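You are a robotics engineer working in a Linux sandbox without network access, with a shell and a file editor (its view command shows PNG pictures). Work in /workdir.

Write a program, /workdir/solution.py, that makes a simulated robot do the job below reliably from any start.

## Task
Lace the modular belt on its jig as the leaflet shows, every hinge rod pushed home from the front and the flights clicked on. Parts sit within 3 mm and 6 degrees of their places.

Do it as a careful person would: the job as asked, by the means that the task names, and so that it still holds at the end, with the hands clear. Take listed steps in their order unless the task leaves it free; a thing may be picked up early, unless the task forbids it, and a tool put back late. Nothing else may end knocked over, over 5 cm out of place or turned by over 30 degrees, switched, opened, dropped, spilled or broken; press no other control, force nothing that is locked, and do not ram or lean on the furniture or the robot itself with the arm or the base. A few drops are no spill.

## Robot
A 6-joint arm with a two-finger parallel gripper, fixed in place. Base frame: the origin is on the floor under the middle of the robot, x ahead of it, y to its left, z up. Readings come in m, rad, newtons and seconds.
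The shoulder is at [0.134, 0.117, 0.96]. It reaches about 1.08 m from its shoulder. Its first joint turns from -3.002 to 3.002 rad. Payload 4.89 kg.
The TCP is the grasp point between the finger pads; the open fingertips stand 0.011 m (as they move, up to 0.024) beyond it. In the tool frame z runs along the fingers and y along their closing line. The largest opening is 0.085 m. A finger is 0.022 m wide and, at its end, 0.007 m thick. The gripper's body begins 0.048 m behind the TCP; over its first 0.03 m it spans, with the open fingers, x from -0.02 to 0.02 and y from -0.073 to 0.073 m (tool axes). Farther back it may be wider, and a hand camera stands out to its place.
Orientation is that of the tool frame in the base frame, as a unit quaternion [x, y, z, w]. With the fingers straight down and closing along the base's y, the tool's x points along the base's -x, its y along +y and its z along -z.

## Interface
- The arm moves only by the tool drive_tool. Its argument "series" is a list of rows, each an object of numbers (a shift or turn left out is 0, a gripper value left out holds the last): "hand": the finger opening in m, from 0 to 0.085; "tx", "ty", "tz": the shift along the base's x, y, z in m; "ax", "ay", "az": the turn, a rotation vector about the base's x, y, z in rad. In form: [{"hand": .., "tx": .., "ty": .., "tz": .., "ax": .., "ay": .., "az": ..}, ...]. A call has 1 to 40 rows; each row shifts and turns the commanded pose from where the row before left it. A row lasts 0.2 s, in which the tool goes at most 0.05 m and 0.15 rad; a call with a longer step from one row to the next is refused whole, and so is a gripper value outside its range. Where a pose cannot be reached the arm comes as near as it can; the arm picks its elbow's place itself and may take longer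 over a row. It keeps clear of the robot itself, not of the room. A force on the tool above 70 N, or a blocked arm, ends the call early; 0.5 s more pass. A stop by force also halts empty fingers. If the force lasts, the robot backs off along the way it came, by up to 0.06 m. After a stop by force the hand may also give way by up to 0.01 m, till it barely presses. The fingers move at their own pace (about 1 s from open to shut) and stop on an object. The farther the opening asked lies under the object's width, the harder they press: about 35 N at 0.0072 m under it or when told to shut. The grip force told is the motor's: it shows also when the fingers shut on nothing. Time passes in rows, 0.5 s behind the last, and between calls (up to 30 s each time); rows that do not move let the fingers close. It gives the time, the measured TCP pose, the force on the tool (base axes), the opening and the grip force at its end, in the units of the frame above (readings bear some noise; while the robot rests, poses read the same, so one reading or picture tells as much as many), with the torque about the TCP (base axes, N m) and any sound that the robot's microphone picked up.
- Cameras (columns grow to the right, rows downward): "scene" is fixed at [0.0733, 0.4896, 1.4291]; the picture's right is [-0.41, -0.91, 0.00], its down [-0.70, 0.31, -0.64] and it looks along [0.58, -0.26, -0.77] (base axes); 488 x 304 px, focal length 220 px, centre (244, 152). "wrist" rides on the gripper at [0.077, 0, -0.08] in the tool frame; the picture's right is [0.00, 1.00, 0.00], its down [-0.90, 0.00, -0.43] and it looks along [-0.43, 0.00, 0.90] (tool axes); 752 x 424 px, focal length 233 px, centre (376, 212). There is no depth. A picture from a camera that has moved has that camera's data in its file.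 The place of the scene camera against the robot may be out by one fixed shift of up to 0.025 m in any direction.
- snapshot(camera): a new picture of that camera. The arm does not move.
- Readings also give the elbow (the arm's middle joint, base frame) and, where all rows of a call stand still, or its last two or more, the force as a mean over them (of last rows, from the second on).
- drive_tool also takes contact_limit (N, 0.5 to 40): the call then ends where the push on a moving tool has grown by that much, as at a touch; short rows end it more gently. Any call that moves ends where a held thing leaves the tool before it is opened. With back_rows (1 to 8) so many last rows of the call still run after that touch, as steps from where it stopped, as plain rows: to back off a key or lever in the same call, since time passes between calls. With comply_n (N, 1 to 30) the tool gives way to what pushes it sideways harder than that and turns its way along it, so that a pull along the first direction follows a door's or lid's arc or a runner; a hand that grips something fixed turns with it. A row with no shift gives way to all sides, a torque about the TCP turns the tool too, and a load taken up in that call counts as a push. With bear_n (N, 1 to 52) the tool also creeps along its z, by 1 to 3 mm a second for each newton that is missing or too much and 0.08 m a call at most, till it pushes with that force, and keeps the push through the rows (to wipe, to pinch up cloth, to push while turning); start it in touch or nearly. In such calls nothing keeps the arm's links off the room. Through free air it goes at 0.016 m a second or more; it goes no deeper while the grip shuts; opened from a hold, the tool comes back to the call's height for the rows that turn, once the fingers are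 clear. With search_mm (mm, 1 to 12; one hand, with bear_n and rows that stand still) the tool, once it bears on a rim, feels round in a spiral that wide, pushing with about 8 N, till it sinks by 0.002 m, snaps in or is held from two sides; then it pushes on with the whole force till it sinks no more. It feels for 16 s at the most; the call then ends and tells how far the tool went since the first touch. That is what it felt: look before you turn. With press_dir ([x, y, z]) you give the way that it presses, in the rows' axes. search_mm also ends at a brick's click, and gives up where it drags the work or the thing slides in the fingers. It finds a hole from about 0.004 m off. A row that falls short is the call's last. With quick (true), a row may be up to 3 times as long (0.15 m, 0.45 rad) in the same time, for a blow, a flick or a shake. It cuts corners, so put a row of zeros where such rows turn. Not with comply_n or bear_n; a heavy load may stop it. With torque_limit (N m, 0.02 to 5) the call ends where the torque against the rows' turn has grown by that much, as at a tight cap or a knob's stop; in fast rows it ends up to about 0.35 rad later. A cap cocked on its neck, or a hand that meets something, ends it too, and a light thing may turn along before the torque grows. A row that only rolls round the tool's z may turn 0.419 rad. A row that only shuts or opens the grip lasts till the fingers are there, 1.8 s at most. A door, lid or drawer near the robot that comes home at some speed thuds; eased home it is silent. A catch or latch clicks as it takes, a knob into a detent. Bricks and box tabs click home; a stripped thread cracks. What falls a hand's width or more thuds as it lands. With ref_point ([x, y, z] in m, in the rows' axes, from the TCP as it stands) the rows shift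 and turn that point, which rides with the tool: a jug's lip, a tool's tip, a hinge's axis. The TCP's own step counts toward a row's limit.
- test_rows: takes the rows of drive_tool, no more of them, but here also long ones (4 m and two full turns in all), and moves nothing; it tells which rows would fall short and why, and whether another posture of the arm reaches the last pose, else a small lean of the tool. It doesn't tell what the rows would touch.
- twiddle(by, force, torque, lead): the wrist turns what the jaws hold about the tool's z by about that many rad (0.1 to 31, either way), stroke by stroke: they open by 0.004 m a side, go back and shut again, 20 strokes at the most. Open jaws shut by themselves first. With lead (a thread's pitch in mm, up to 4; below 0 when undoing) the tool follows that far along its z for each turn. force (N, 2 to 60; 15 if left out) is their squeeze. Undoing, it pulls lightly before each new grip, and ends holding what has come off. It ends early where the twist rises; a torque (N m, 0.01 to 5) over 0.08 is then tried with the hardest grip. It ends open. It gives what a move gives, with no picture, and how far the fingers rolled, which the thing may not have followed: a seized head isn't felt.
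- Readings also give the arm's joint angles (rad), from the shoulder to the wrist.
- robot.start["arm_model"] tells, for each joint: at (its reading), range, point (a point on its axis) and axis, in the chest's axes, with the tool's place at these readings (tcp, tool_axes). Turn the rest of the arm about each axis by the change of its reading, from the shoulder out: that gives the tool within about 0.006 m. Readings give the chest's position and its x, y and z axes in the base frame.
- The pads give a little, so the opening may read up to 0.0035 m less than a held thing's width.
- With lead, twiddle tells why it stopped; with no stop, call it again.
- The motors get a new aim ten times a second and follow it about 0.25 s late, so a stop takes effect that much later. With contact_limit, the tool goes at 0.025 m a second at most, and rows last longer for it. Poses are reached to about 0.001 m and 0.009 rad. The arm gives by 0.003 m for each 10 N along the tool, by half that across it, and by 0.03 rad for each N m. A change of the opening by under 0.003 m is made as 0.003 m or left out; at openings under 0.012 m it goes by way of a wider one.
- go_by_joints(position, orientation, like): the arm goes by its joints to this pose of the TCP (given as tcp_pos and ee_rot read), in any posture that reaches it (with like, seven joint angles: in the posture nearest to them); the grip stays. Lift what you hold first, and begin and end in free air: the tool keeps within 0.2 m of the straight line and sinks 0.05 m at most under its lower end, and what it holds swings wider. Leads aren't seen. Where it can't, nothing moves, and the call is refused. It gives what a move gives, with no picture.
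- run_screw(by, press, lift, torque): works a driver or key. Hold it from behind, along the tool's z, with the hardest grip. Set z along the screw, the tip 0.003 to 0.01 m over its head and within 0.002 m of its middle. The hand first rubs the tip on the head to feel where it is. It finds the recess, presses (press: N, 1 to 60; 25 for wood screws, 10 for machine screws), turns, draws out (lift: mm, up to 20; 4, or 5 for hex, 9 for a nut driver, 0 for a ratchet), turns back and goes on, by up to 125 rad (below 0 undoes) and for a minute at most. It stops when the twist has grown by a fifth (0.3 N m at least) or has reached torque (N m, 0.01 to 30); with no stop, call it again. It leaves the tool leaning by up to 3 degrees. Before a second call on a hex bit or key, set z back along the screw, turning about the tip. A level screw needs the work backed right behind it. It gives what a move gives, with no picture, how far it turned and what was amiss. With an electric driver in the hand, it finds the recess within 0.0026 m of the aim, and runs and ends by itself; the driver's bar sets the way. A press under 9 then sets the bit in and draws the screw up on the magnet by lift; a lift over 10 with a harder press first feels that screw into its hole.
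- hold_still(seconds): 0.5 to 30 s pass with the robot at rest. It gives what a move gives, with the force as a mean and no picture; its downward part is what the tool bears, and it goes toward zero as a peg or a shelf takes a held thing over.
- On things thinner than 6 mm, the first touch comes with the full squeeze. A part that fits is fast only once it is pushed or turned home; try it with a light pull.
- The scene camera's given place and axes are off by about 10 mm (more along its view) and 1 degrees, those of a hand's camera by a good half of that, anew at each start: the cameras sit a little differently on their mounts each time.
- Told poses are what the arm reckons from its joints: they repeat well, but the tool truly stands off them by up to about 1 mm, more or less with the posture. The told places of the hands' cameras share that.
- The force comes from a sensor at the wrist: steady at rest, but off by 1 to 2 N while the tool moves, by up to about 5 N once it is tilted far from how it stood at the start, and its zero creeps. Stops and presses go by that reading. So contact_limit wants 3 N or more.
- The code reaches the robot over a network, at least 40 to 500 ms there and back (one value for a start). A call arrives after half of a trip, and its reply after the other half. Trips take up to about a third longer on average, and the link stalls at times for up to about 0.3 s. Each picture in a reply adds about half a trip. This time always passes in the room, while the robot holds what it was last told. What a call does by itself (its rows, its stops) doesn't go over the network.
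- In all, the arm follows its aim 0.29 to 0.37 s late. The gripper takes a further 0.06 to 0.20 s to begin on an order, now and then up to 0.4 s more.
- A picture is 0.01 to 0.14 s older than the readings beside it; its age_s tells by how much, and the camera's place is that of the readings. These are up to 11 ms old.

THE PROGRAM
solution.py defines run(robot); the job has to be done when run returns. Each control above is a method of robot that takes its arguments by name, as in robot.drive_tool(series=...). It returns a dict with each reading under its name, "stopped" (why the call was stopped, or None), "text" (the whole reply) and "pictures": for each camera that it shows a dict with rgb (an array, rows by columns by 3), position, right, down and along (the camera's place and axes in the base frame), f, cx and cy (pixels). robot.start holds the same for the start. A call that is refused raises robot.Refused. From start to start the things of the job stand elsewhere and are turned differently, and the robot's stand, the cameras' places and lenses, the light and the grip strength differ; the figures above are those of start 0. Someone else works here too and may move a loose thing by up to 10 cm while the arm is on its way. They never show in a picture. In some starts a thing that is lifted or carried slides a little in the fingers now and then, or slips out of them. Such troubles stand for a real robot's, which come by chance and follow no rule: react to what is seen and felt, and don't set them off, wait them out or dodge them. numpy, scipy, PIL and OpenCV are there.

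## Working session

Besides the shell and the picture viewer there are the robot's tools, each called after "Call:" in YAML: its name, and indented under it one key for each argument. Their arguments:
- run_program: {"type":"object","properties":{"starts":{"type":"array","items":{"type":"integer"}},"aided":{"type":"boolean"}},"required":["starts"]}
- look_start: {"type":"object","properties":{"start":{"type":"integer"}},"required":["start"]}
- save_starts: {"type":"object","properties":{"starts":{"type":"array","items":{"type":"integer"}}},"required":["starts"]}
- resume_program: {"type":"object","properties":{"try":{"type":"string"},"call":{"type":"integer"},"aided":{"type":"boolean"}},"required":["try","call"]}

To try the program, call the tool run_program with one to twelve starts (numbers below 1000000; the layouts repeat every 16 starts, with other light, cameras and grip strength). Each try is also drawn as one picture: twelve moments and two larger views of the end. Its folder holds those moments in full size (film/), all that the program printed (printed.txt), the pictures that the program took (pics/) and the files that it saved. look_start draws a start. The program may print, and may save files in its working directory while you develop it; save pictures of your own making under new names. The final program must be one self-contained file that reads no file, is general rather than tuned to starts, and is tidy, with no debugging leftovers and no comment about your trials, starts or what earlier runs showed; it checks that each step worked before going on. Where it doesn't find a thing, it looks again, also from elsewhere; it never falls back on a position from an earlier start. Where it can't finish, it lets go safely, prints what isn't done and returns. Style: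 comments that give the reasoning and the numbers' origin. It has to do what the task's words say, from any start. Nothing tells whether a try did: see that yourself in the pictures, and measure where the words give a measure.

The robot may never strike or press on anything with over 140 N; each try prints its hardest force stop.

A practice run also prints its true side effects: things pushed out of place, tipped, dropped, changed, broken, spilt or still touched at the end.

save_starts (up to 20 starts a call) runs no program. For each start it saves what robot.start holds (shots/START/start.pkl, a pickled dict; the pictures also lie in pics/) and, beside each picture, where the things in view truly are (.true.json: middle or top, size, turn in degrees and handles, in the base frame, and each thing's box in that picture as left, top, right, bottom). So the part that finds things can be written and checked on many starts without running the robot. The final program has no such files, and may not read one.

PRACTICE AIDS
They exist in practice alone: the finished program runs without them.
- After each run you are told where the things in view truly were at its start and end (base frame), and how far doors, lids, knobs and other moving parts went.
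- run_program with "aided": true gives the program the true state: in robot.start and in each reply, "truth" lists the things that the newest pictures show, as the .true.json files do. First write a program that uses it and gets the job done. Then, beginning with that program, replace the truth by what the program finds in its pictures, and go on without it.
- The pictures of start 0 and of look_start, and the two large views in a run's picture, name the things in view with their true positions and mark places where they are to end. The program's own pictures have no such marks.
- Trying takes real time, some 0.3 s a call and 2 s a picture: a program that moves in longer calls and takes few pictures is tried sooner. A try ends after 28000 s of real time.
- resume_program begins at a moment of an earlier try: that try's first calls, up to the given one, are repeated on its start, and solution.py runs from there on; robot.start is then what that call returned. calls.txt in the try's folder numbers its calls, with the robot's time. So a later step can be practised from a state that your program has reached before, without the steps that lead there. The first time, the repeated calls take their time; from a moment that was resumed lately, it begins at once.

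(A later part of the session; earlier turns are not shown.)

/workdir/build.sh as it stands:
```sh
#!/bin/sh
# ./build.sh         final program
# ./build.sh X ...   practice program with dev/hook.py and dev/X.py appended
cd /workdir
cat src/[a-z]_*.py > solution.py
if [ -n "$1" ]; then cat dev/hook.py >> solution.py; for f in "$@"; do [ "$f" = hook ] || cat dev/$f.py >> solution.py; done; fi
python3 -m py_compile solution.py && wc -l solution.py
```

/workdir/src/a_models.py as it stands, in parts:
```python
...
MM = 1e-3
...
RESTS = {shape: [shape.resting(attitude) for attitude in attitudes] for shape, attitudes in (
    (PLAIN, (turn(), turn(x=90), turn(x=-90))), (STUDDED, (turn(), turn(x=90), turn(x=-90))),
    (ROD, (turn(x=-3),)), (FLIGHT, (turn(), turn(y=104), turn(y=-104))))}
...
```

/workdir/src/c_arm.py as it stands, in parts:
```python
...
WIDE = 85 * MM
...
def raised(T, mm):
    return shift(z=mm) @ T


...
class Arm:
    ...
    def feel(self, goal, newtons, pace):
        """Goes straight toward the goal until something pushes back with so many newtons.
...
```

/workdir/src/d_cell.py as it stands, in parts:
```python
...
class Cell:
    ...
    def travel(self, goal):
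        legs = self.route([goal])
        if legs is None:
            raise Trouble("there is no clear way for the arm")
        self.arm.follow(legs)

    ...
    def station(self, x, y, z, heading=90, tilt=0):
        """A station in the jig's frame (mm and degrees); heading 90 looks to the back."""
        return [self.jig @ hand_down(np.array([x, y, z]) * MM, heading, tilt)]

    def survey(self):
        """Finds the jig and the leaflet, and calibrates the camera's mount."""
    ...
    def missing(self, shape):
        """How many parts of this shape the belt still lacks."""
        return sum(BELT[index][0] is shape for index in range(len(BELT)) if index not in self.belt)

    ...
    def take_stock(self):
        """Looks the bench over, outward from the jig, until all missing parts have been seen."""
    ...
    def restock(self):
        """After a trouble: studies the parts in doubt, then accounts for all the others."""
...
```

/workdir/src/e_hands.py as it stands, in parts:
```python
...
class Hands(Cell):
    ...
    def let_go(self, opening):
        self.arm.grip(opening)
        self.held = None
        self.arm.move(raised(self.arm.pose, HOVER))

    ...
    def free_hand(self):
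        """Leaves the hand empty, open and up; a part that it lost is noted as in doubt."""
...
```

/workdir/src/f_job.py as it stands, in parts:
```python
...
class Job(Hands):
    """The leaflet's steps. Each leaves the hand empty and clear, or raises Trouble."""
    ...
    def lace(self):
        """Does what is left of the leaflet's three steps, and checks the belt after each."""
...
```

```bash
cd /workdir; cat src/e_hands.py
```

```text
# ----------------------------------------------------------------------- handling parts

HOVER = 43  # mm over a grasp: the part is in full view, and once lifted it clears the rest
SNUG = 1.4  # mm that the fingers keep from other things; sight and arm err by about 1 mm


class Grasp:
    """A way to take a part: the tool's pose, the way out, the opening before, the width held."""

    def __init__(self, tool, out, opening, width, cost):
        self.tool, self.hover = tool, pose(HOVER * MM * out) @ tool
        self.opening, self.width, self.cost = opening * MM, width * MM, cost


def pinch(tilt, lift, width, height):
    """The tool's pose over a thing `height` mm tall that stands on the origin, pads along y.

    The fingertips' lowest edge, when they are `width` mm apart, stays `lift` mm over the origin,
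    and what the pads have beside the thing is centred on it.
    """
    attitude = hand_down((0, 0, 0), 0, tilt)
    pad = apply(attitude, grid(range(-11, 12), [0], finger_length(width * MM) - np.arange(30)))
    lowest = pad[:, 2].min()
    x, y, _ = pad[pad[:, 2] < lowest + np.clip(height - lift, 0.1, 12) * MM].mean(0)
    return pose([-x, -y, lift * MM - lowest]) @ attitude


def holds(part, direct):
    """Where a part can be pinched: (its axis to close along, width, point, lifts, cost), in mm.

    The lifts are heights of the fingertips over the part's lowest point.
    """
    if part.shape is ROD:
        # For the belt, the pads' front edge stays 1.5 mm short of the head's face, so that the
        # head meets the belt first.
        if direct:
            return [(0, 11.2, (0, -12.5, 0), (-1.4, 2), 0)]
        return [(0, 11.2, (0, -6, 0), (-1.4, 2, 4.5), 0), (0, 5.6, (0, 22, 0), (-2.5, 0), 10)]
    # A lift of 8 clears the jig's plate. A standing flight is held by the upper half of its
    # foot, which keeps the fingertips off the rods' heads later.
    lifts = (4.5 if part.shape is FLIGHT and part.upright else 2.2, 8)
    ways = [(1, 56, 0)]
    if not direct:
        ways += [(0, 19.7 if part.shape is FLIGHT else 54, 10)]
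    if part.upright:
        return [(axis, width, (0, 0, 7), lifts, cost) for axis, width, cost in ways]
    # Held nearer its top, a part that is turned upright reaches the bench before the fingers.
    return [(axis, width, (0, 0, rise), lifts + (15, 24), cost + rise / 4)
            for axis, width, cost in ways for rise in (7, 12, 16, 20)]


def grasps(part, direct):
    """Ways to take a part, the best first.

    The direct ones come from straight above and suit the belt. The others may lean, so as to
    reach farther or to turn the part over, or take it by other faces.
    """
    tilts = [0] if direct else (-70, -64, -50, -42, -34, -25, -13, 0, 13, 25, 34, 40)
    # A rod goes into the belt with the camera on its head's side.
    sides = [-1] if direct and part.shape is ROD else (1, -1)
    found = []
    for axis, width, point, lifts, cost in holds(part, direct):
        line, spot = part.pose[:3, axis], apply(part.pose, np.array(point) * MM)
        if abs(line[2]) > 0.75:
            continue
        line = unit(line * [1, 1, abs(line[2]) > 0.05])  # less slope is the sight's scatter
        out = unit(UP - line * line[2])
        heights = (apply(part.pose, part.shape.corners) - spot) @ out / MM
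        low, high = (-width / 2, width / 2) if part.shape is ROD else (min(heights), max(heights))
        frame = pose(spot + low * MM * out)
        for side, tilt, lift in itertools.product(sides, tilts, lifts):
            if lift < high - low - 4:
                frame[:3, :3] = np.stack([np.cross(side * line, out), side * line, out], 1)
                tool = frame @ pinch(tilt, lift, width, high - low)
                price = cost + abs(tilt) / 5 + 2 * lift + abs(Posture(tool).roll) / 10
                found += [Grasp(tool, out, width + play, width, price - play / 4)
                          for play in ((11, 6) if part.shape is ROD else (16, 7))]
    return sorted(found, key=lambda grasp: grasp.cost)


def fits(obstacles, tool, hover, openings):
    """Whether the hand can come from the hover to this pose, and open and shut there."""
    return Posture(tool).possible and all(
        obstacles.room(T, hand_balls(opening)) > SNUG
        for T in (tool, hover, (tool + hover) / 2) for opening in openings)


class Hands(Cell):
    """Taking parts up and putting them down."""

    def usable_grasps(self, part, obstacles, direct):
        return (grasp for grasp in grasps(part, direct)
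                if fits(obstacles, grasp.tool, grasp.hover, (grasp.opening, grasp.width)))

    def direct_grasp(self, part, obstacles):
        """A grasp with which the part can go straight to the belt, or None."""
        return first_found(self.usable_grasps(part, obstacles, True)) if part.upright else None

    def on_bench(self, spot):
        """Whether a spot lies among points that are known to be on the bench."""
        bounds = cv2.convexHull(np.float32(self.ground)[:, :2].copy())
        return cv2.pointPolygonTest(bounds, spot[:2].tolist(), False) > 0

    def free_spots(self, part, near):
        """Places on the bench with room for a part and the open fingers, the nearest first."""
        others = Obstacles(0, self.solids(without=part) + [(WORKROOM, self.jig)])
        spots = [self.bench_spot(x, y) for x in range(-440, 441, 40) for y in range(-140, 221, 40)]
        spots = [spot for spot in spots if self.on_bench(spot)
                 and others.gap(np.r_[spot, 58 * MM][None]) > 0
                 and all(np.linalg.norm(spot - point) > 0.15 for point in self.shunned)
                 and Posture(hand_down(spot + 0.15 * UP, bearing(spot))).possible]
        return sorted(spots, key=lambda spot: np.linalg.norm(spot - near))

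    def landing(self, held, opening, rest, spots, obstacles, most=3.5):
        """Where a held part can be set down in this rest: (tool's pose, part's pose) or None.

        Where the fingers would touch the bench first, the part may fall the last `most` mm.
        """
        lowest = min((apply(rest @ inv(held.pose), hand[:, :3])[:, 2] - hand[:, 3]).min()
                     for hand in (hand_balls(opening), hand_balls(opening - 12 * MM))) / MM
        fall = max(0, SNUG + 0.1 - lowest)
        if fall > most:
            return None
        yaws = bearing(self.jig[:, 0]) + np.array([0, 30, -30, 60, -60, 90])
        for spot, yaw, back in itertools.product(spots[:12], yaws, (0, 180)):
            end = Part(held.shape, pose(spot) @ turn(z=yaw + back) @ rest)
            tool = raised(end.pose @ inv(held.pose), fall)
            if fits(obstacles, tool, raised(tool, HOVER), [opening]) and (
                    not end.upright or self.direct_grasp(end, obstacles)):
                return tool, end.pose
        return None

    def plan_grasp(self, part):
        """How to take a part (None if it can't be), and whether it can go straight to the belt.

        One that lies too far off, hemmed in or on its side is first set down somewhere better.
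        """
        obstacles = self.obstacles(without=part)
        grasp = self.direct_grasp(part, obstacles)
        if grasp:
            return grasp, True
        spots = self.free_spots(part, part.middle)
        usable = list(self.usable_grasps(part, obstacles, False))
        for rest, grasp in itertools.product(RESTS[part.shape][:1 if part.upright else 3], usable):
            held = Part(part.shape, inv(grasp.tool) @ part.pose)
            if self.landing(held, grasp.width + 12 * MM, rest, spots, obstacles):
                return grasp, False
        return None, False

    def plan_drag(self, part):
        """The tool's pose with shut fingertips on a part and a clear way to draw it, or None."""
        obstacles, balls = self.obstacles(without=part), hand_balls(0)
        beside = Obstacles(0, self.solids(without=part))
        body = part_balls(part.shape, part.pose)
        top = np.r_[part.middle[:2], apply(part.pose, part.shape.pieces[0])[:, 2].max()]
        outward = bearing(top - SHOULDER)
        for length, veer in itertools.product((90, 50), (0, 25, -25, 50, -50, 90, -90, 135, -135)):
            way = apply(turn(z=outward + veer), [-length * MM, 0, 0])
            steps = np.linspace(0, 1, 7)[:, None] * way
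            gaps = [beside.gap(body + np.r_[step, 0]) for step in steps]
            if min(gaps) < min(gaps[0], 4) - 0.5 or gaps[-1] < 20 or not self.on_bench(top + way):
                continue
            for tilt, aside in itertools.product((0, 15, 25, 34, 42, 50), (0, 20, -20, 45, -45)):
                tool = pose(top) @ turn(z=outward + aside) @ pinch(tilt, 0, 0, 0)
                if fits(obstacles, tool, raised(tool, HOVER), [0]) and all(
                        obstacles.room(pose(step) @ tool, balls) > SNUG for step in steps):
                    return tool, way
        return None

    def drag(self, part, tool, way):
        """Slides a part along under the fingertips, which hold better than the bench does."""
        self.arm.grip(0)
        self.travel(raised(tool, HOVER))
        self.arm.feel(raised(tool, -15), 4, 2)
        self.arm.drive(rows_between(pose(), pose(way), 5), bear_n=8, press_dir=(-UP).tolist())
        self.arm.move(raised(self.arm.pose, HOVER))
        self.arm.grip(WIDE)
        part.pose, part.studied = pose(way) @ part.pose, False
        self.inspect(part)

    def pick(self, part):
        """Takes a part up; True if it is held so that it can go straight to the belt."""
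        for looks in range(3):
            grasp, direct = self.plan_grasp(part)
            if grasp is None:
                raise Trouble(f"there is no room to take a {part.shape.name}")
            if looks and within(grasp.hover, self.arm.pose, 10, 10):
                break
            self.travel(grasp.hover)
            self.arm.grip(grasp.opening)
            if part.studied or looks == 2:
                break
            self.inspect(part)
        part.quality = 0  # should the grasp fail, the part is not as it seemed
        self.arm.grip(grasp.opening)
        self.arm.move(grasp.hover, 1.2)
        if self.arm.feel(grasp.tool, 5, 4) > 2.5:
            self.arm.move(grasp.hover)
            raise Trouble(f"the fingers met something on their way to a {part.shape.name}")
        self.arm.move(grasp.tool, 1.2)
        self.arm.grip(0)
        if abs(self.arm.width - grasp.width) > 3 * MM:
            self.let_go(grasp.opening)
            raise Trouble(f"the fingers did not close on the {part.shape.name} as they should")
        self.arm.holds = self.arm.width
        # The pads centre the part and square it up, but along them it stays where it lay.
        x, _, z = misfit(self.arm.pose, grasp.tool)[0]
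        self.held = Part(part.shape, shift(x, 0, z) @ inv(grasp.tool) @ part.pose)
        self.loose.remove(part)
        self.arm.move(grasp.hover)
        return direct

    def check_held(self):
        """Looks whether the part still sits in the fingers as it was taken, or has merely sunk.

        One picture tells the part's pitch between the pads only to some 3 degrees, which is
        worse than the grasp does; so a free fit counts only where it is clearly the better.
        """
        view, tool, shape = self.look(), self.arm.pose, self.held.shape
        # The camera looks along the gap between the fingers, so they hide nothing of it.
        layers = [(view, shape, np.zeros_like(view.blocked))]
        guess, pads = tool @ self.held.pose, tool @ shift(z=15)
        steady = Fit(layers, guess, pads, (0.2, 0.2, 1.5, 0.1, 0.1, 0.3), (4, 3, 2, 1.5))
        slid = max((Fit(layers, guess, pads, (2, 0.3, 6, 0.3, 12, 0.5), start=(x, 0, z, 0, pitch, 0))
                    for x, z, pitch in ((0, 0, 0), (5, 0, 0), (-5, 0, 0), (0, 6, 0),
                                        (0, 2, 12), (0, 2, -12))), key=lambda fit: fit.count)
        self.fits = steady, slid
        if slid.count < 1.25 * steady.count + 10 and steady.support > 0.35 and steady.moved[2] < 3:
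            self.held.pose = inv(tool) @ steady.pose
            return
        if slid.support > 0.35:
            self.held.pose = inv(tool) @ slid.pose
        raise Trouble(f"a {shape.name} has slid in the fingers")

    def let_go(self, opening):
        self.arm.grip(opening)
        self.held = None
        self.arm.move(raised(self.arm.pose, HOVER))

    def put_down(self):
        """Sets the held part down on a free spot, upright if the arm can manage that."""
        held, opening, obstacles = self.held, self.arm.width + 12 * MM, self.obstacles()
        spots = self.free_spots(None, self.arm.pose[:3, 3])
        landing = first_found(self.landing(held, opening, rest, spots, obstacles, most)
                              for rest in RESTS[held.shape] for most in (3.5, 12))
        if landing is None:
            raise Trouble(f"there is no room to put a {held.shape.name} down")
        tool, end = landing
        self.travel(raised(tool, HOVER + 3))
        if self.arm.feel(raised(tool, -1), 4, 2) > 15:
            self.shunned.append(end[:3, 3])
            raise Trouble("something lies on the spot that was free")
        self.let_go(opening)
        self.loose.append(Part(held.shape, end))

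    def make_room(self, part):
        """Helps a part that no grasp gets at: drags it out, or else takes its neighbour away."""
        plan = self.plan_drag(part)
        if plan:
            return self.drag(part, *plan)
        gaps = {other: np.linalg.norm(other.middle - part.middle) for other in self.loose
                if other is not part}
        neighbour = first_found(other for other in sorted(gaps, key=gaps.get)
                                if gaps[other] < 0.16 and self.plan_grasp(other)[0])
        if neighbour is None:
            part.quality = 0
            raise Trouble(f"a {part.shape.name} lies where the fingers cannot get at it")
        self.shunned.append(part.middle)
        self.pick(neighbour)
        self.put_down()

    def free_hand(self):
        """Leaves the hand empty, open and up; a part that it lost is noted as in doubt."""
        self.arm.holds = 0
        self.arm.drive(3 * Arm.REST)  # fingers that have lost their part shut meanwhile
        if self.held and self.arm.width < 3 * MM:
            self.loose.append(Part(self.held.shape, self.arm.pose @ self.held.pose, 0))
            self.held = None
        if self.arm.pose[2, 3] < self.level + 0.11:
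            self.arm.move(raised(self.arm.pose, 20 if self.held else HOVER))
        if self.held:
            self.put_down()
        self.arm.grip(WIDE)
```

```bash
cd /workdir; cat src/f_job.py; cat dev/hook.py; cat dev/tr.sh; cat dev/off.py; cat dev/x5.py
```

```text
# ------------------------------------------------------------------------------- the job

class Job(Hands):
    """The leaflet's steps. Each leaves the hand empty and clear, or raises Trouble."""

    def approach(self, place, lead):
        """Brings the held part to `lead` (a shift) from its place; gives the tool's goal."""
        self.travel(lead @ place @ inv(self.held.pose))
        self.check_held()
        return place @ inv(self.held.pose)

    def lay_module(self, index):
        goal = self.approach(self.place(index), shift(z=32))
        # From 14 mm up, its knuckles run between those of the last module.
        self.arm.move(raised(goal, 17), 0.5)
        if self.arm.feel(raised(goal, -4), 6, 1) - 4 > 1.8:
            self.arm.search(-UP, 10)
        if self.arm.pose[2, 3] - goal[2, 3] > 2.5 * MM:
            self.arm.move(raised(goal, 32))
            raise Trouble("a module does not go down over its tooth")
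        self.let_go(68 * MM)

    def push_rod(self, index):
        inward = self.jig[:3, 1]
        # The rod is 56 mm long, so its point starts 4 mm before the belt.
        back = pose(-60 * MM * inward)
        goal = self.approach(self.place(index), raised(back, 28))
        if self.arm.feel(back @ goal, 5, 4) > 2.5:
            raise Trouble("something lies before the belt")
        self.arm.move(back @ goal, 0.5)
        short = self.arm.feel(pose(8 * MM * inward) @ goal, 35, 2) - 8
        if short > 3:
            self.arm.move(back @ goal)
            raise Trouble("a rod does not go through its hinge")
        self.let_go(22 * MM)

    def click_flight(self, index):
        # A flight is the same either way round.
        place = min((self.place(index), self.place(index) @ turn(z=180)),
                    key=lambda T: abs(Posture(T @ inv(self.held.pose)).roll))
        goal = self.approach(place, shift(z=25))
        snaps = self.arm.snaps
        self.arm.move(raised(goal, 9), 0.5)
        self.arm.feel(raised(goal, -14), 35, 1)
        if self.arm.snaps == snaps:
            self.arm.move(raised(goal, 25))
            raise Trouble("a flight does not click on")
        self.let_go(64 * MM)

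    def press_home(self, index, out):
        """Pushes a rod or flight that stands `out` mm off its place with the shut fingertips."""
        if BELT[index][0] is ROD:
            # The fingers' narrow edge, 11 mm from the TCP, meets the end of the head.
            way, face = self.jig[:3, 1], shift(y=-12.8 - 11, z=-7)
        else:
            way, face = -UP, shift(z=37)
        home = self.place(index) @ face @ turn(z=90) @ pinch(0, 0, 0, 0)
        ready = pose(-(out + 6) * MM * way) @ home
        self.arm.grip(0)
        self.travel(raised(ready, 25))
        if self.arm.feel(ready, 5, 4) > 2.5:
            raise Trouble("something lies in the fingers' way")
        short = self.arm.feel(pose(10 * MM * way) @ home, 35, 1.5) - 10
        self.arm.move(ready)
        self.arm.move(raised(ready, 70))
        self.arm.grip(WIDE)
        if short > 2:
            raise Trouble(f"a {BELT[index][0].name} does not go home")

    def nearly_home(self, part, index):
        """How far (mm) a loose part stands off this place, if a push will do; else None."""
        shape, place = BELT[index][0], self.place(index)
        off, _ = misfit(place, part.pose)
        out, most = (-off[1], 50) if shape is ROD else (off[2], 7 if shape is FLIGHT else 2)
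        slid = place @ (shift(y=-out) if shape is ROD else shift(z=out))
        same_way_up = shape is ROD or part.pose[2, 2] > 0
        if (part.shape is shape and same_way_up and -2 < out < most
                and look_alike(shape, slid, part.pose, 3)):
            return max(out, 0)
        return None

    def fetch(self, index):
        """Gets a part for this place into the fingers, held so that it can be set."""
        shape, place = BELT[index][0], self.place(index)[:3, 3]
        for _ in range(8):
            parts = [part for part in self.loose if part.shape is shape]
            if not parts:
                raise Trouble(f"no {shape.name} is to be seen")
            parts.sort(key=lambda part: (not part.studied,
                                         not self.direct_grasp(part, self.obstacles(part)),
                                         np.linalg.norm(part.middle - place)))
            part = first_found(part for part in parts if self.plan_grasp(part)[0])
            if part is None:
                self.make_room(parts[0])
            elif self.pick(part):
                return
            else:
                self.put_down()
        raise Trouble(f"a {shape.name} cannot be got the right way into the fingers")

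    def clear_jig(self):
        """Takes away what has fallen on the jig or stands where the hand has to work."""
        room = Obstacles(0, [(WORKROOM, self.jig)])
        for part in list(self.loose):
            cradled = part.shape is ROD and not part.studied
            if (not cradled and room.gap(part_balls(part.shape, part.pose)) < 0
                    and all(self.nearly_home(part, index) is None for index in range(len(BELT)))):
                if self.plan_grasp(part)[0] is None:
                    self.make_room(part)
                self.pick(part)
                self.put_down()

    def fit_part(self, index):
        shape = BELT[index][0]
        # A part that slipped out just over its place may have all but fallen into it.
        for part in self.loose:
            out = self.nearly_home(part, index)
            if out is not None:
                part.quality = 0
                if shape in (ROD, FLIGHT):
                    self.press_home(index, out)
                self.loose.remove(part)
                self.belt.add(index)
                return
        self.fetch(index)
        {ROD: self.push_rod, FLIGHT: self.click_flight}.get(shape, self.lay_module)(index)
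        if self.seated(self.look(), index) is None:
            self.loose.append(Part(shape, self.place(index), 0))
            raise Trouble(f"a {shape.name} is not seen in its place")
        self.belt.add(index)

    def check_belt(self):
        """Looks the belt over; pushes back a rod that has crept out, and notes what is amiss."""
        # With a rod through it, a module stays where it is.
        pinned = {index - step for index in self.belt if BELT[index][0] is ROD for step in (6, 7)}
        if not self.belt:
            return
        self.arm.grip(WIDE)
        views = list(self.views(self.station(x, -25, 95) for x in (-65, 65)))
        amiss = []
        for index in sorted(self.belt - pinned):
            nearest = sorted(views, key=lambda view: np.linalg.norm(
                view.camera[:3, 3] - self.place(index)[:3, 3]))
            off = first_found(self.seated(view, index) for view in nearest)
            if off is None:
                amiss.append(index)
            elif BELT[index][0] is ROD and off[1] < -1.5:
                self.press_home(index, -off[1])
        for index in amiss:
            self.belt.remove(index)
            self.loose.append(Part(BELT[index][0], self.place(index), 0))
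        if amiss:
            raise Trouble(f"a {BELT[amiss[0]][0].name} has come out of its place")

    def lace(self):
        """Does what is left of the leaflet's three steps, and checks the belt after each."""
        self.clear_jig()
        self.check_belt()
        for index in range(len(BELT)):
            if index not in self.belt:
                self.fit_part(index)
                if index in (6, 12, 15):
                    self.check_belt()


def run(robot):
    job = Job(robot)
    job.survey()
    job.take_stock()
    for troubles in range(14):
        try:
            if troubles:
                job.free_hand()
                job.restock()
            job.lace()
            break
        except Trouble as trouble:
            print(trouble)
    job.arm.grip(WIDE)
    job.travel(job.station(0, -100, 180)[0])


# ======================================================= practice only: logging and state
import pickle, time, traceback, json as _json
np.set_printoptions(suppress=True, linewidth=200, precision=2)
NAMES = {'plain belt module': PLAIN, 'studded belt module': STUDDED, 'hinge rod': ROD, 'belt flight': FLIGHT}
SHAPES = {s.name: s for s in RESTS}
LOG = dict(calls=0, pics=0, truth=None, job=None, depth=0)

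LOGFILE = open('log.txt', 'w')
def say(*a):
    print(f"[{LOG['calls']}]" + '  ' * LOG['depth'], *a, flush=True, file=LOGFILE)

def jrel(T):
    job = LOG['job']
    if job is None or job.jig is None:
        return f"{T[:3, 3] * 1e3}"
    L = inv(job.jig) @ T
    return f"{(L[:3, 3] * 1e3).round(1)}"

class Spy:
    def __init__(self, robot):
        self.r, self.start = robot, robot.start
    def snapshot(self, camera):
        r = self.r.snapshot(camera=camera); LOG['calls'] += 1; LOG['pics'] += 1
        if 'truth' in r: LOG['truth'] = r['truth']
        job = LOG['job']
        if job is not None:
            pickle.dump(dict(state=state_of(job), tool=job.arm.pose, width=job.arm.width, truth=r.get('truth'),
                             pic={k: v for k, v in r['pictures'][camera].items() if k != 'rgb'}, n=LOG['pics']), open(f"s{LOG['calls']:03d}.pkl", 'wb'))
        say('snap')
        return r
    def drive_tool(self, series, **kw):
        r = self.r.drive_tool(series=series, **kw); LOG['calls'] += 1
        extra = [l for l in r['text'].split('\n') if l.split(':')[0] not in ('t', 'tcp_pos', 'ee_rot', 'force', 'ft_torque', 'grip_width', 'grasp_force', 'joint angles', 'elbow', 'chest position', 'chest axes', 'truth', 'mean force', "joints allow a turn about the tool's z of")]
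        T = pose(r['tcp_pos']); job = LOG['job']
        F = np.array(r['force']) if job is None or job.jig is None else np.array(r['force']) @ job.jig[:3, :3]
        say(f"drive{len(series)} {kw or ''} t={r['t']} p={jrel(T)} F={F.round(1)} w={r['grip_width'] * 1e3:.1f}/{r['grasp_force']}", ' | '.join(extra).replace(': the force on the tool changed by as much as was asked; the commanded pose now lies on the row\'s line, as far along as the tool got', '')[:400], '')
        return r
    def __getattr__(self, k):
        return getattr(self.r, k)

def state_of(job):
    d = {k: v for k, v in job.__dict__.items() if k not in ('robot', 'arm', 'loose', 'held', 'fits')}
    d['loose'] = [(p.shape.name, p.pose, p.quality, p.studied) for p in job.loose]
    d['held'] = job.held and (job.held.shape.name, job.held.pose, job.held.quality)
    return d

def restore(job, d):
    job.__dict__.update(d)
    job.loose = [Part(SHAPES[n], *r) for n, *r in d['loose']]
    job.held = d['held'] and Part(SHAPES[d['held'][0]], *d['held'][1:])

def versus(part):
    th = LOG['truth']
    if th is None: return ''
    th = th['things'] if isinstance(th, dict) else th
    o = min([t for t in th if NAMES.get(t['name']) is part.shape], key=lambda t: np.linalg.norm(t['centre'] - part.middle), default=None)
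    return '' if o is None else f"err {(part.middle - o['centre']) * 1e3} yaw {(bearing(part.pose[:, 1]) - 90 - o['yaw'] + 180) % 360 - 180:.1f} tilt {o.get('tilt')}"

def tell(part):
    return f"{part.shape.name} q={part.quality:.2f} at {jrel(pose(part.middle))} yaw {bearing(part.pose[:, 1]) - 90:.1f} tilt {np.arccos(np.clip(part.pose[2, 2], -1, 1)) / DEG:.0f}"

def trace(cls, name, after=None):
    if not hasattr(cls, name): return
    f = getattr(cls, name)
    def g(self, *a, **k):
        say('>', name, *[tell(x) if isinstance(x, Part) else x for x in a if isinstance(x, (int, float, str, Part))]); LOG['depth'] += 1
        before = self.held.pose.copy() if getattr(self, 'held', None) else None
        t0 = time.process_time()
        try:
            out = f(self, *a, **k)
            if after: after(self, out, before, *a)
            return out
        except Trouble as e:
            say('!! Trouble in', name, ':', e); raise
        finally:
            LOG['depth'] -= 1
    setattr(cls, name, g)

def _held(s, o, before, *a):
    if s.held:
        d = s.held.pose @ inv(before); c = apply(before, s.held.shape.middle)
        P = Part(s.held.shape, s.arm.pose @ s.held.pose)
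        say(f"held q={s.held.quality:.2f} moved {(apply(d, c) - c) * 1e3} rot {rotvec(d) / DEG}", versus(P))
trace(Job, 'calibrate', lambda s, o, b: say('jig', s.jig[:3, 3] * 1e3, bearing(s.jig[:, 0]), 'mount', s.mount[:3, 3] * 1e3, rotvec(s.mount) / DEG))
trace(Job, 'locate_leaflet', lambda s, o, b, *a: say('leaflet', jrel(s.leaflet), bearing(s.leaflet[:, 0])))
trace(Job, 'take_stock', lambda s, o, b, *a: [say(tell(p)) for p in s.loose])
trace(Job, 'inspect', lambda s, o, b, p, *a: say(tell(p), versus(p)))
_st = Job.study
def _study(self, shape, spot):
    say('> study', shape.name, jrel(pose(spot))); n = len(self.loose); LOG['depth'] += 1
    try: _st(self, shape, spot)
    finally: LOG['depth'] -= 1
    say('  studied:', LOG.get('stray'), *([tell(self.loose[-1]), versus(self.loose[-1])] if len(self.loose) > n else ['NOTHING']))
Job.study = _study
_fs = find_stray
def find_stray(*a):
    r = _fs(*a); LOG['stray'] = r and round(float(r[0]), 2); return r
_se = Job.seated
def _seated(self, view, index):
    r = _se(self, view, index)
    if r is None or np.linalg.norm(r) > 1.5: say('seated', index, r)
    return r
Job.seated = _seated
_ch = Job.check_held
def _check_held(self):
    try:
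        _ch(self)
    finally:
        a, b = self.fits
        say(f"held: steady {a.count}/{a.support:.2f} {a.moved} slid {b.count}/{b.support:.2f} {b.moved}", versus(Part(self.held.shape, self.arm.pose @ self.held.pose)))
Job.check_held = _check_held
for _n in ('survey', 'pick', 'lay_module', 'push_rod', 'click_flight', 'fit_part', 'let_go', 'restage', 'put_down', 'drag', 'make_room', 'check_belt', 'free_hand', 'restock', 'press_home', 'clear_jig', 'finish'):
    trace(Job, _n)
_init = Job.__init__
def _new_init(self, robot):
    _init(self, robot); LOG['job'] = self
Job.__init__ = _new_init
_run = run
def run(robot):
    t0 = time.process_time()
    global print
    _p = print; print = lambda *a, **k: _p(*a, **k) if 'file' in k else say('PRINT', *a)
    try:
        try: _run(Spy(robot))
        finally: print = _p
    except Exception:
        say(traceback.format_exc()); print(traceback.format_exc()[-100:])
    print('cpu', round(time.process_time() - t0), 'pics', LOG['pics'], 'belt', LOG['job'] and len(LOG['job'].belt))
#!/bin/sh
# innermost troubles of each try of a run
for d in /workdir/runs/$1_start*; do echo "== $(basename $d)"; python3 - $d <<'PY'
import sys,re
L=open(sys.argv[1]+'/log.txt').read().split('\n'); last=None; part=''; n=0
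for i,l in enumerate(L):
    if '> fit_part' in l or '> fit' in l: part=l.split()[-1]
    m=re.match(r'\[(\d+)\].*!! Trouble in (\w+) : (.*)',l)
    if m and (m[1],m[3])!=last:
        last=(m[1],m[3]); n+=1
        p=next((re.search(r'p=\[.*?\]',x)[0] for x in L[i::-1] if 'p=[' in x),'')
        if n<=8: print(f' [{m[1]}] #{part} {m[2]}: {m[3][:60]} {re.sub(" +"," ",p)}')
    if '> drag' in l: print(' ',re.sub(' +',' ',l)[:90])
PY
done
# offline access to a run's pictures with the program's state
import sys,glob,os,pickle; sys.path.insert(0,'/workdir/dev')
from util import pk,json,Image,cam
exec(''.join(open(f).read() for f in sorted(glob.glob('/workdir/src/[a-z]_*.py'))))
np.set_printoptions(suppress=True,linewidth=200,precision=2)
SHAPES={s.name:s for s in RESTS}
NAMES = {'plain belt module': PLAIN, 'studded belt module': STUDDED, 'hinge rod': ROD, 'belt flight': FLIGHT}
class FakeArm:
    pass
def rundir(r): return r if isinstance(r,str) else glob.glob(f'/workdir/runs/{r:03d}_*')[0]
def load(r,call,slack=3):
    r=rundir(r); d=pk(f'{r}/s{call:03d}.pkl')
    fs=sorted(f for f in glob.glob(f'{r}/pics/*_wrist.png'))
    best=min(fs,key=lambda f:(round(float(np.linalg.norm(np.array(json.load(open(f[:-4]+'.json'))['position'])-d['pic']['position'])),4),abs(int(os.path.basename(f).split('_')[0])-d['n'])))
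    pic=dict(d['pic']); pic['rgb']=np.array(Image.open(best).convert('RGB'))
    job=Job.__new__(Job); job.__dict__.update(d['state'])
    job.loose=[Part(SHAPES[n],*r) for n,*r in d['state']['loose']]; job.shunned=d['state'].get('shunned',[])
    h=d['state']['held']; job.held=h and Part(SHAPES[h[0]],*h[1:])
    job.arm=FakeArm(); job.arm.pose=d['tool']; job.arm.width=d['width']
    v=View(pic,job.mount); v.blocked=grow(v.cover([apply(d['tool'],p) for p in hand_pieces(d['width'])]),slack)
    v.raw=pic['rgb']; v.truth=d['truth']; v.file=best
    job.look=lambda *a:v
    return job,v
def draw(v,items=(),box=None,k=3,mask=None,edges=True):
    box=box or (0,0,752,424)
    im=v.raw.copy()
    if mask is not None: im[mask>0]=(im[mask>0]*0.7+[60,0,60]).astype(np.uint8)
    im=cv2.resize(im[box[1]:box[3],box[0]:box[2]],None,fx=k,fy=k,interpolation=cv2.INTER_CUBIC)
    for shape,T in items:
        pts,px,n=outline(v,inv(v.camera)@T,shape,v.blocked if mask is None else mask)
        if not len(px): continue
        off,good=find_edges(v,shape.colour,px,n,2)
        for p,o,g,nn in zip(px,off,good,n):
            q=((p+0.5-box[:2])*k-0.5).round().astype(int); cv2.circle(im,tuple(int(a) for a in q),1,(0,255,0) if g and abs(o)<0.8 else (255,255,0) if g else (255,0,0),-1)
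    return im[::-1,::-1].copy()
def save(ims,cols,out='/tmp/a.png',labels=None):
    ims=list(ims)
    if labels:
        for im,l in zip(ims,labels): cv2.putText(im,str(l),(4,16),0,0.55,(0,0,0),3); cv2.putText(im,str(l),(4,16),0,0.55,(255,255,255),1)
    while len(ims)%cols: ims.append(np.zeros_like(ims[0]))
    Image.fromarray(np.vstack([np.hstack(ims[i:i+cols]) for i in range(0,len(ims),cols)])).save(out)

def _run(robot):
    job = Job(robot)
    restore(job, pickle.load(open('/workdir/runs/014_start12/s150.pkl', 'rb'))['state'])
    inward = job.jig[:3, 1]
    goal = job.place(7) @ inv(job.held.pose)
    job.arm.feel(pose(8 * MM * inward) @ goal, 35, 2)
    job.let_go(22 * MM)
    job.look()
    home = job.jig @ pinch(np.array([-100, -28 - 12.8 - 11, 0]) * MM, 90, 0, 0, 0)
    job.arm.move(raised(pose(-6 * MM * inward) @ home, 40))
    job.arm.grip(0)
    job.arm.move(pose(-6 * MM * inward) @ home, 0.7)
    for d in (1, 3, 6, 10, 16):
        job.arm.drive(rows_between(job.arm.pose, pose(d * MM * inward) @ home, 1), contact_limit=40)
        if job.arm.reading['stopped']: break
        job.arm.drive(rows_between(pose(d * MM * inward) @ home, job.arm.pose) + Arm.REST)
    job.look()
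    job.arm.move(pose(-6 * MM * inward) @ home)
    job.arm.grip(22 * MM)
    job.arm.move(goal, 0.7)
    job.look()
    job.arm.grip(0)
    for k in range(3):
        job.arm.drive(rows_between(pose(), pose(-1.5 * MM * inward)) + Arm.REST)
    print(open('log.txt').read())
```

```bash
cd /workdir; python3 - <<'EOF'
p='src/f_job.py'
s=open(p).read()
i=s.index('def run(robot):')
s=s[:i].rstrip('\n')+'''

    def withdraw(self):
        """Ends with the hand empty, open and well above the bench."""
        try:
            self.free_hand()
        except Trouble:
            if self.held:
                # No free spot can be reached: the part is lowered till it touches something.
                self.arm.holds = 0
                self.arm.feel(raised(self.arm.pose, -250), 4, 4)
                self.let_go(min(WIDE, self.arm.width + 12 * MM))
        if self.jig is not None:
            self.travel(self.station(0, -100, 180)[0])


def run(robot):
    job = Job(robot)
    problem = None
    # Each round takes up the work where the last one's trouble left it. A round that set no
    # new part is a failure; after five such in a row, looking again is not going to help.
    failures = most = 0
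    while failures < 5:
        try:
            if job.ground:
                job.free_hand()
                job.restock()
            else:
                job.survey()
                job.take_stock()
            job.lace()
            problem = None
            break
        except (Trouble, robot.Refused) as trouble:
            problem = trouble
            print(f"Looking again: {trouble}.")
            failures = 1 if len(job.belt) > most else failures + 1
            most = max(most, len(job.belt))
    try:
        job.withdraw()
    except (Trouble, robot.Refused) as trouble:
        print(f"The arm could not be drawn back: {trouble}.")
    if problem is None:
        print("Done: seven modules are laid, six rods are home and three flights are clicked on.")
    else:
        lacking = [f"{job.missing(shape)} x {shape.name}" for shape in RESTS if job.missing(shape)]
        print(f"Not done: {problem}. Not in place: {', '.join(lacking) or 'a last check'}.")
'''
open(p,'w').write(s)
EOF
sed -i "s/'clear_jig', 'finish')/'clear_jig', 'withdraw')/" dev/hook.py
./build.sh hook
```

```text
1840 solution.py
```

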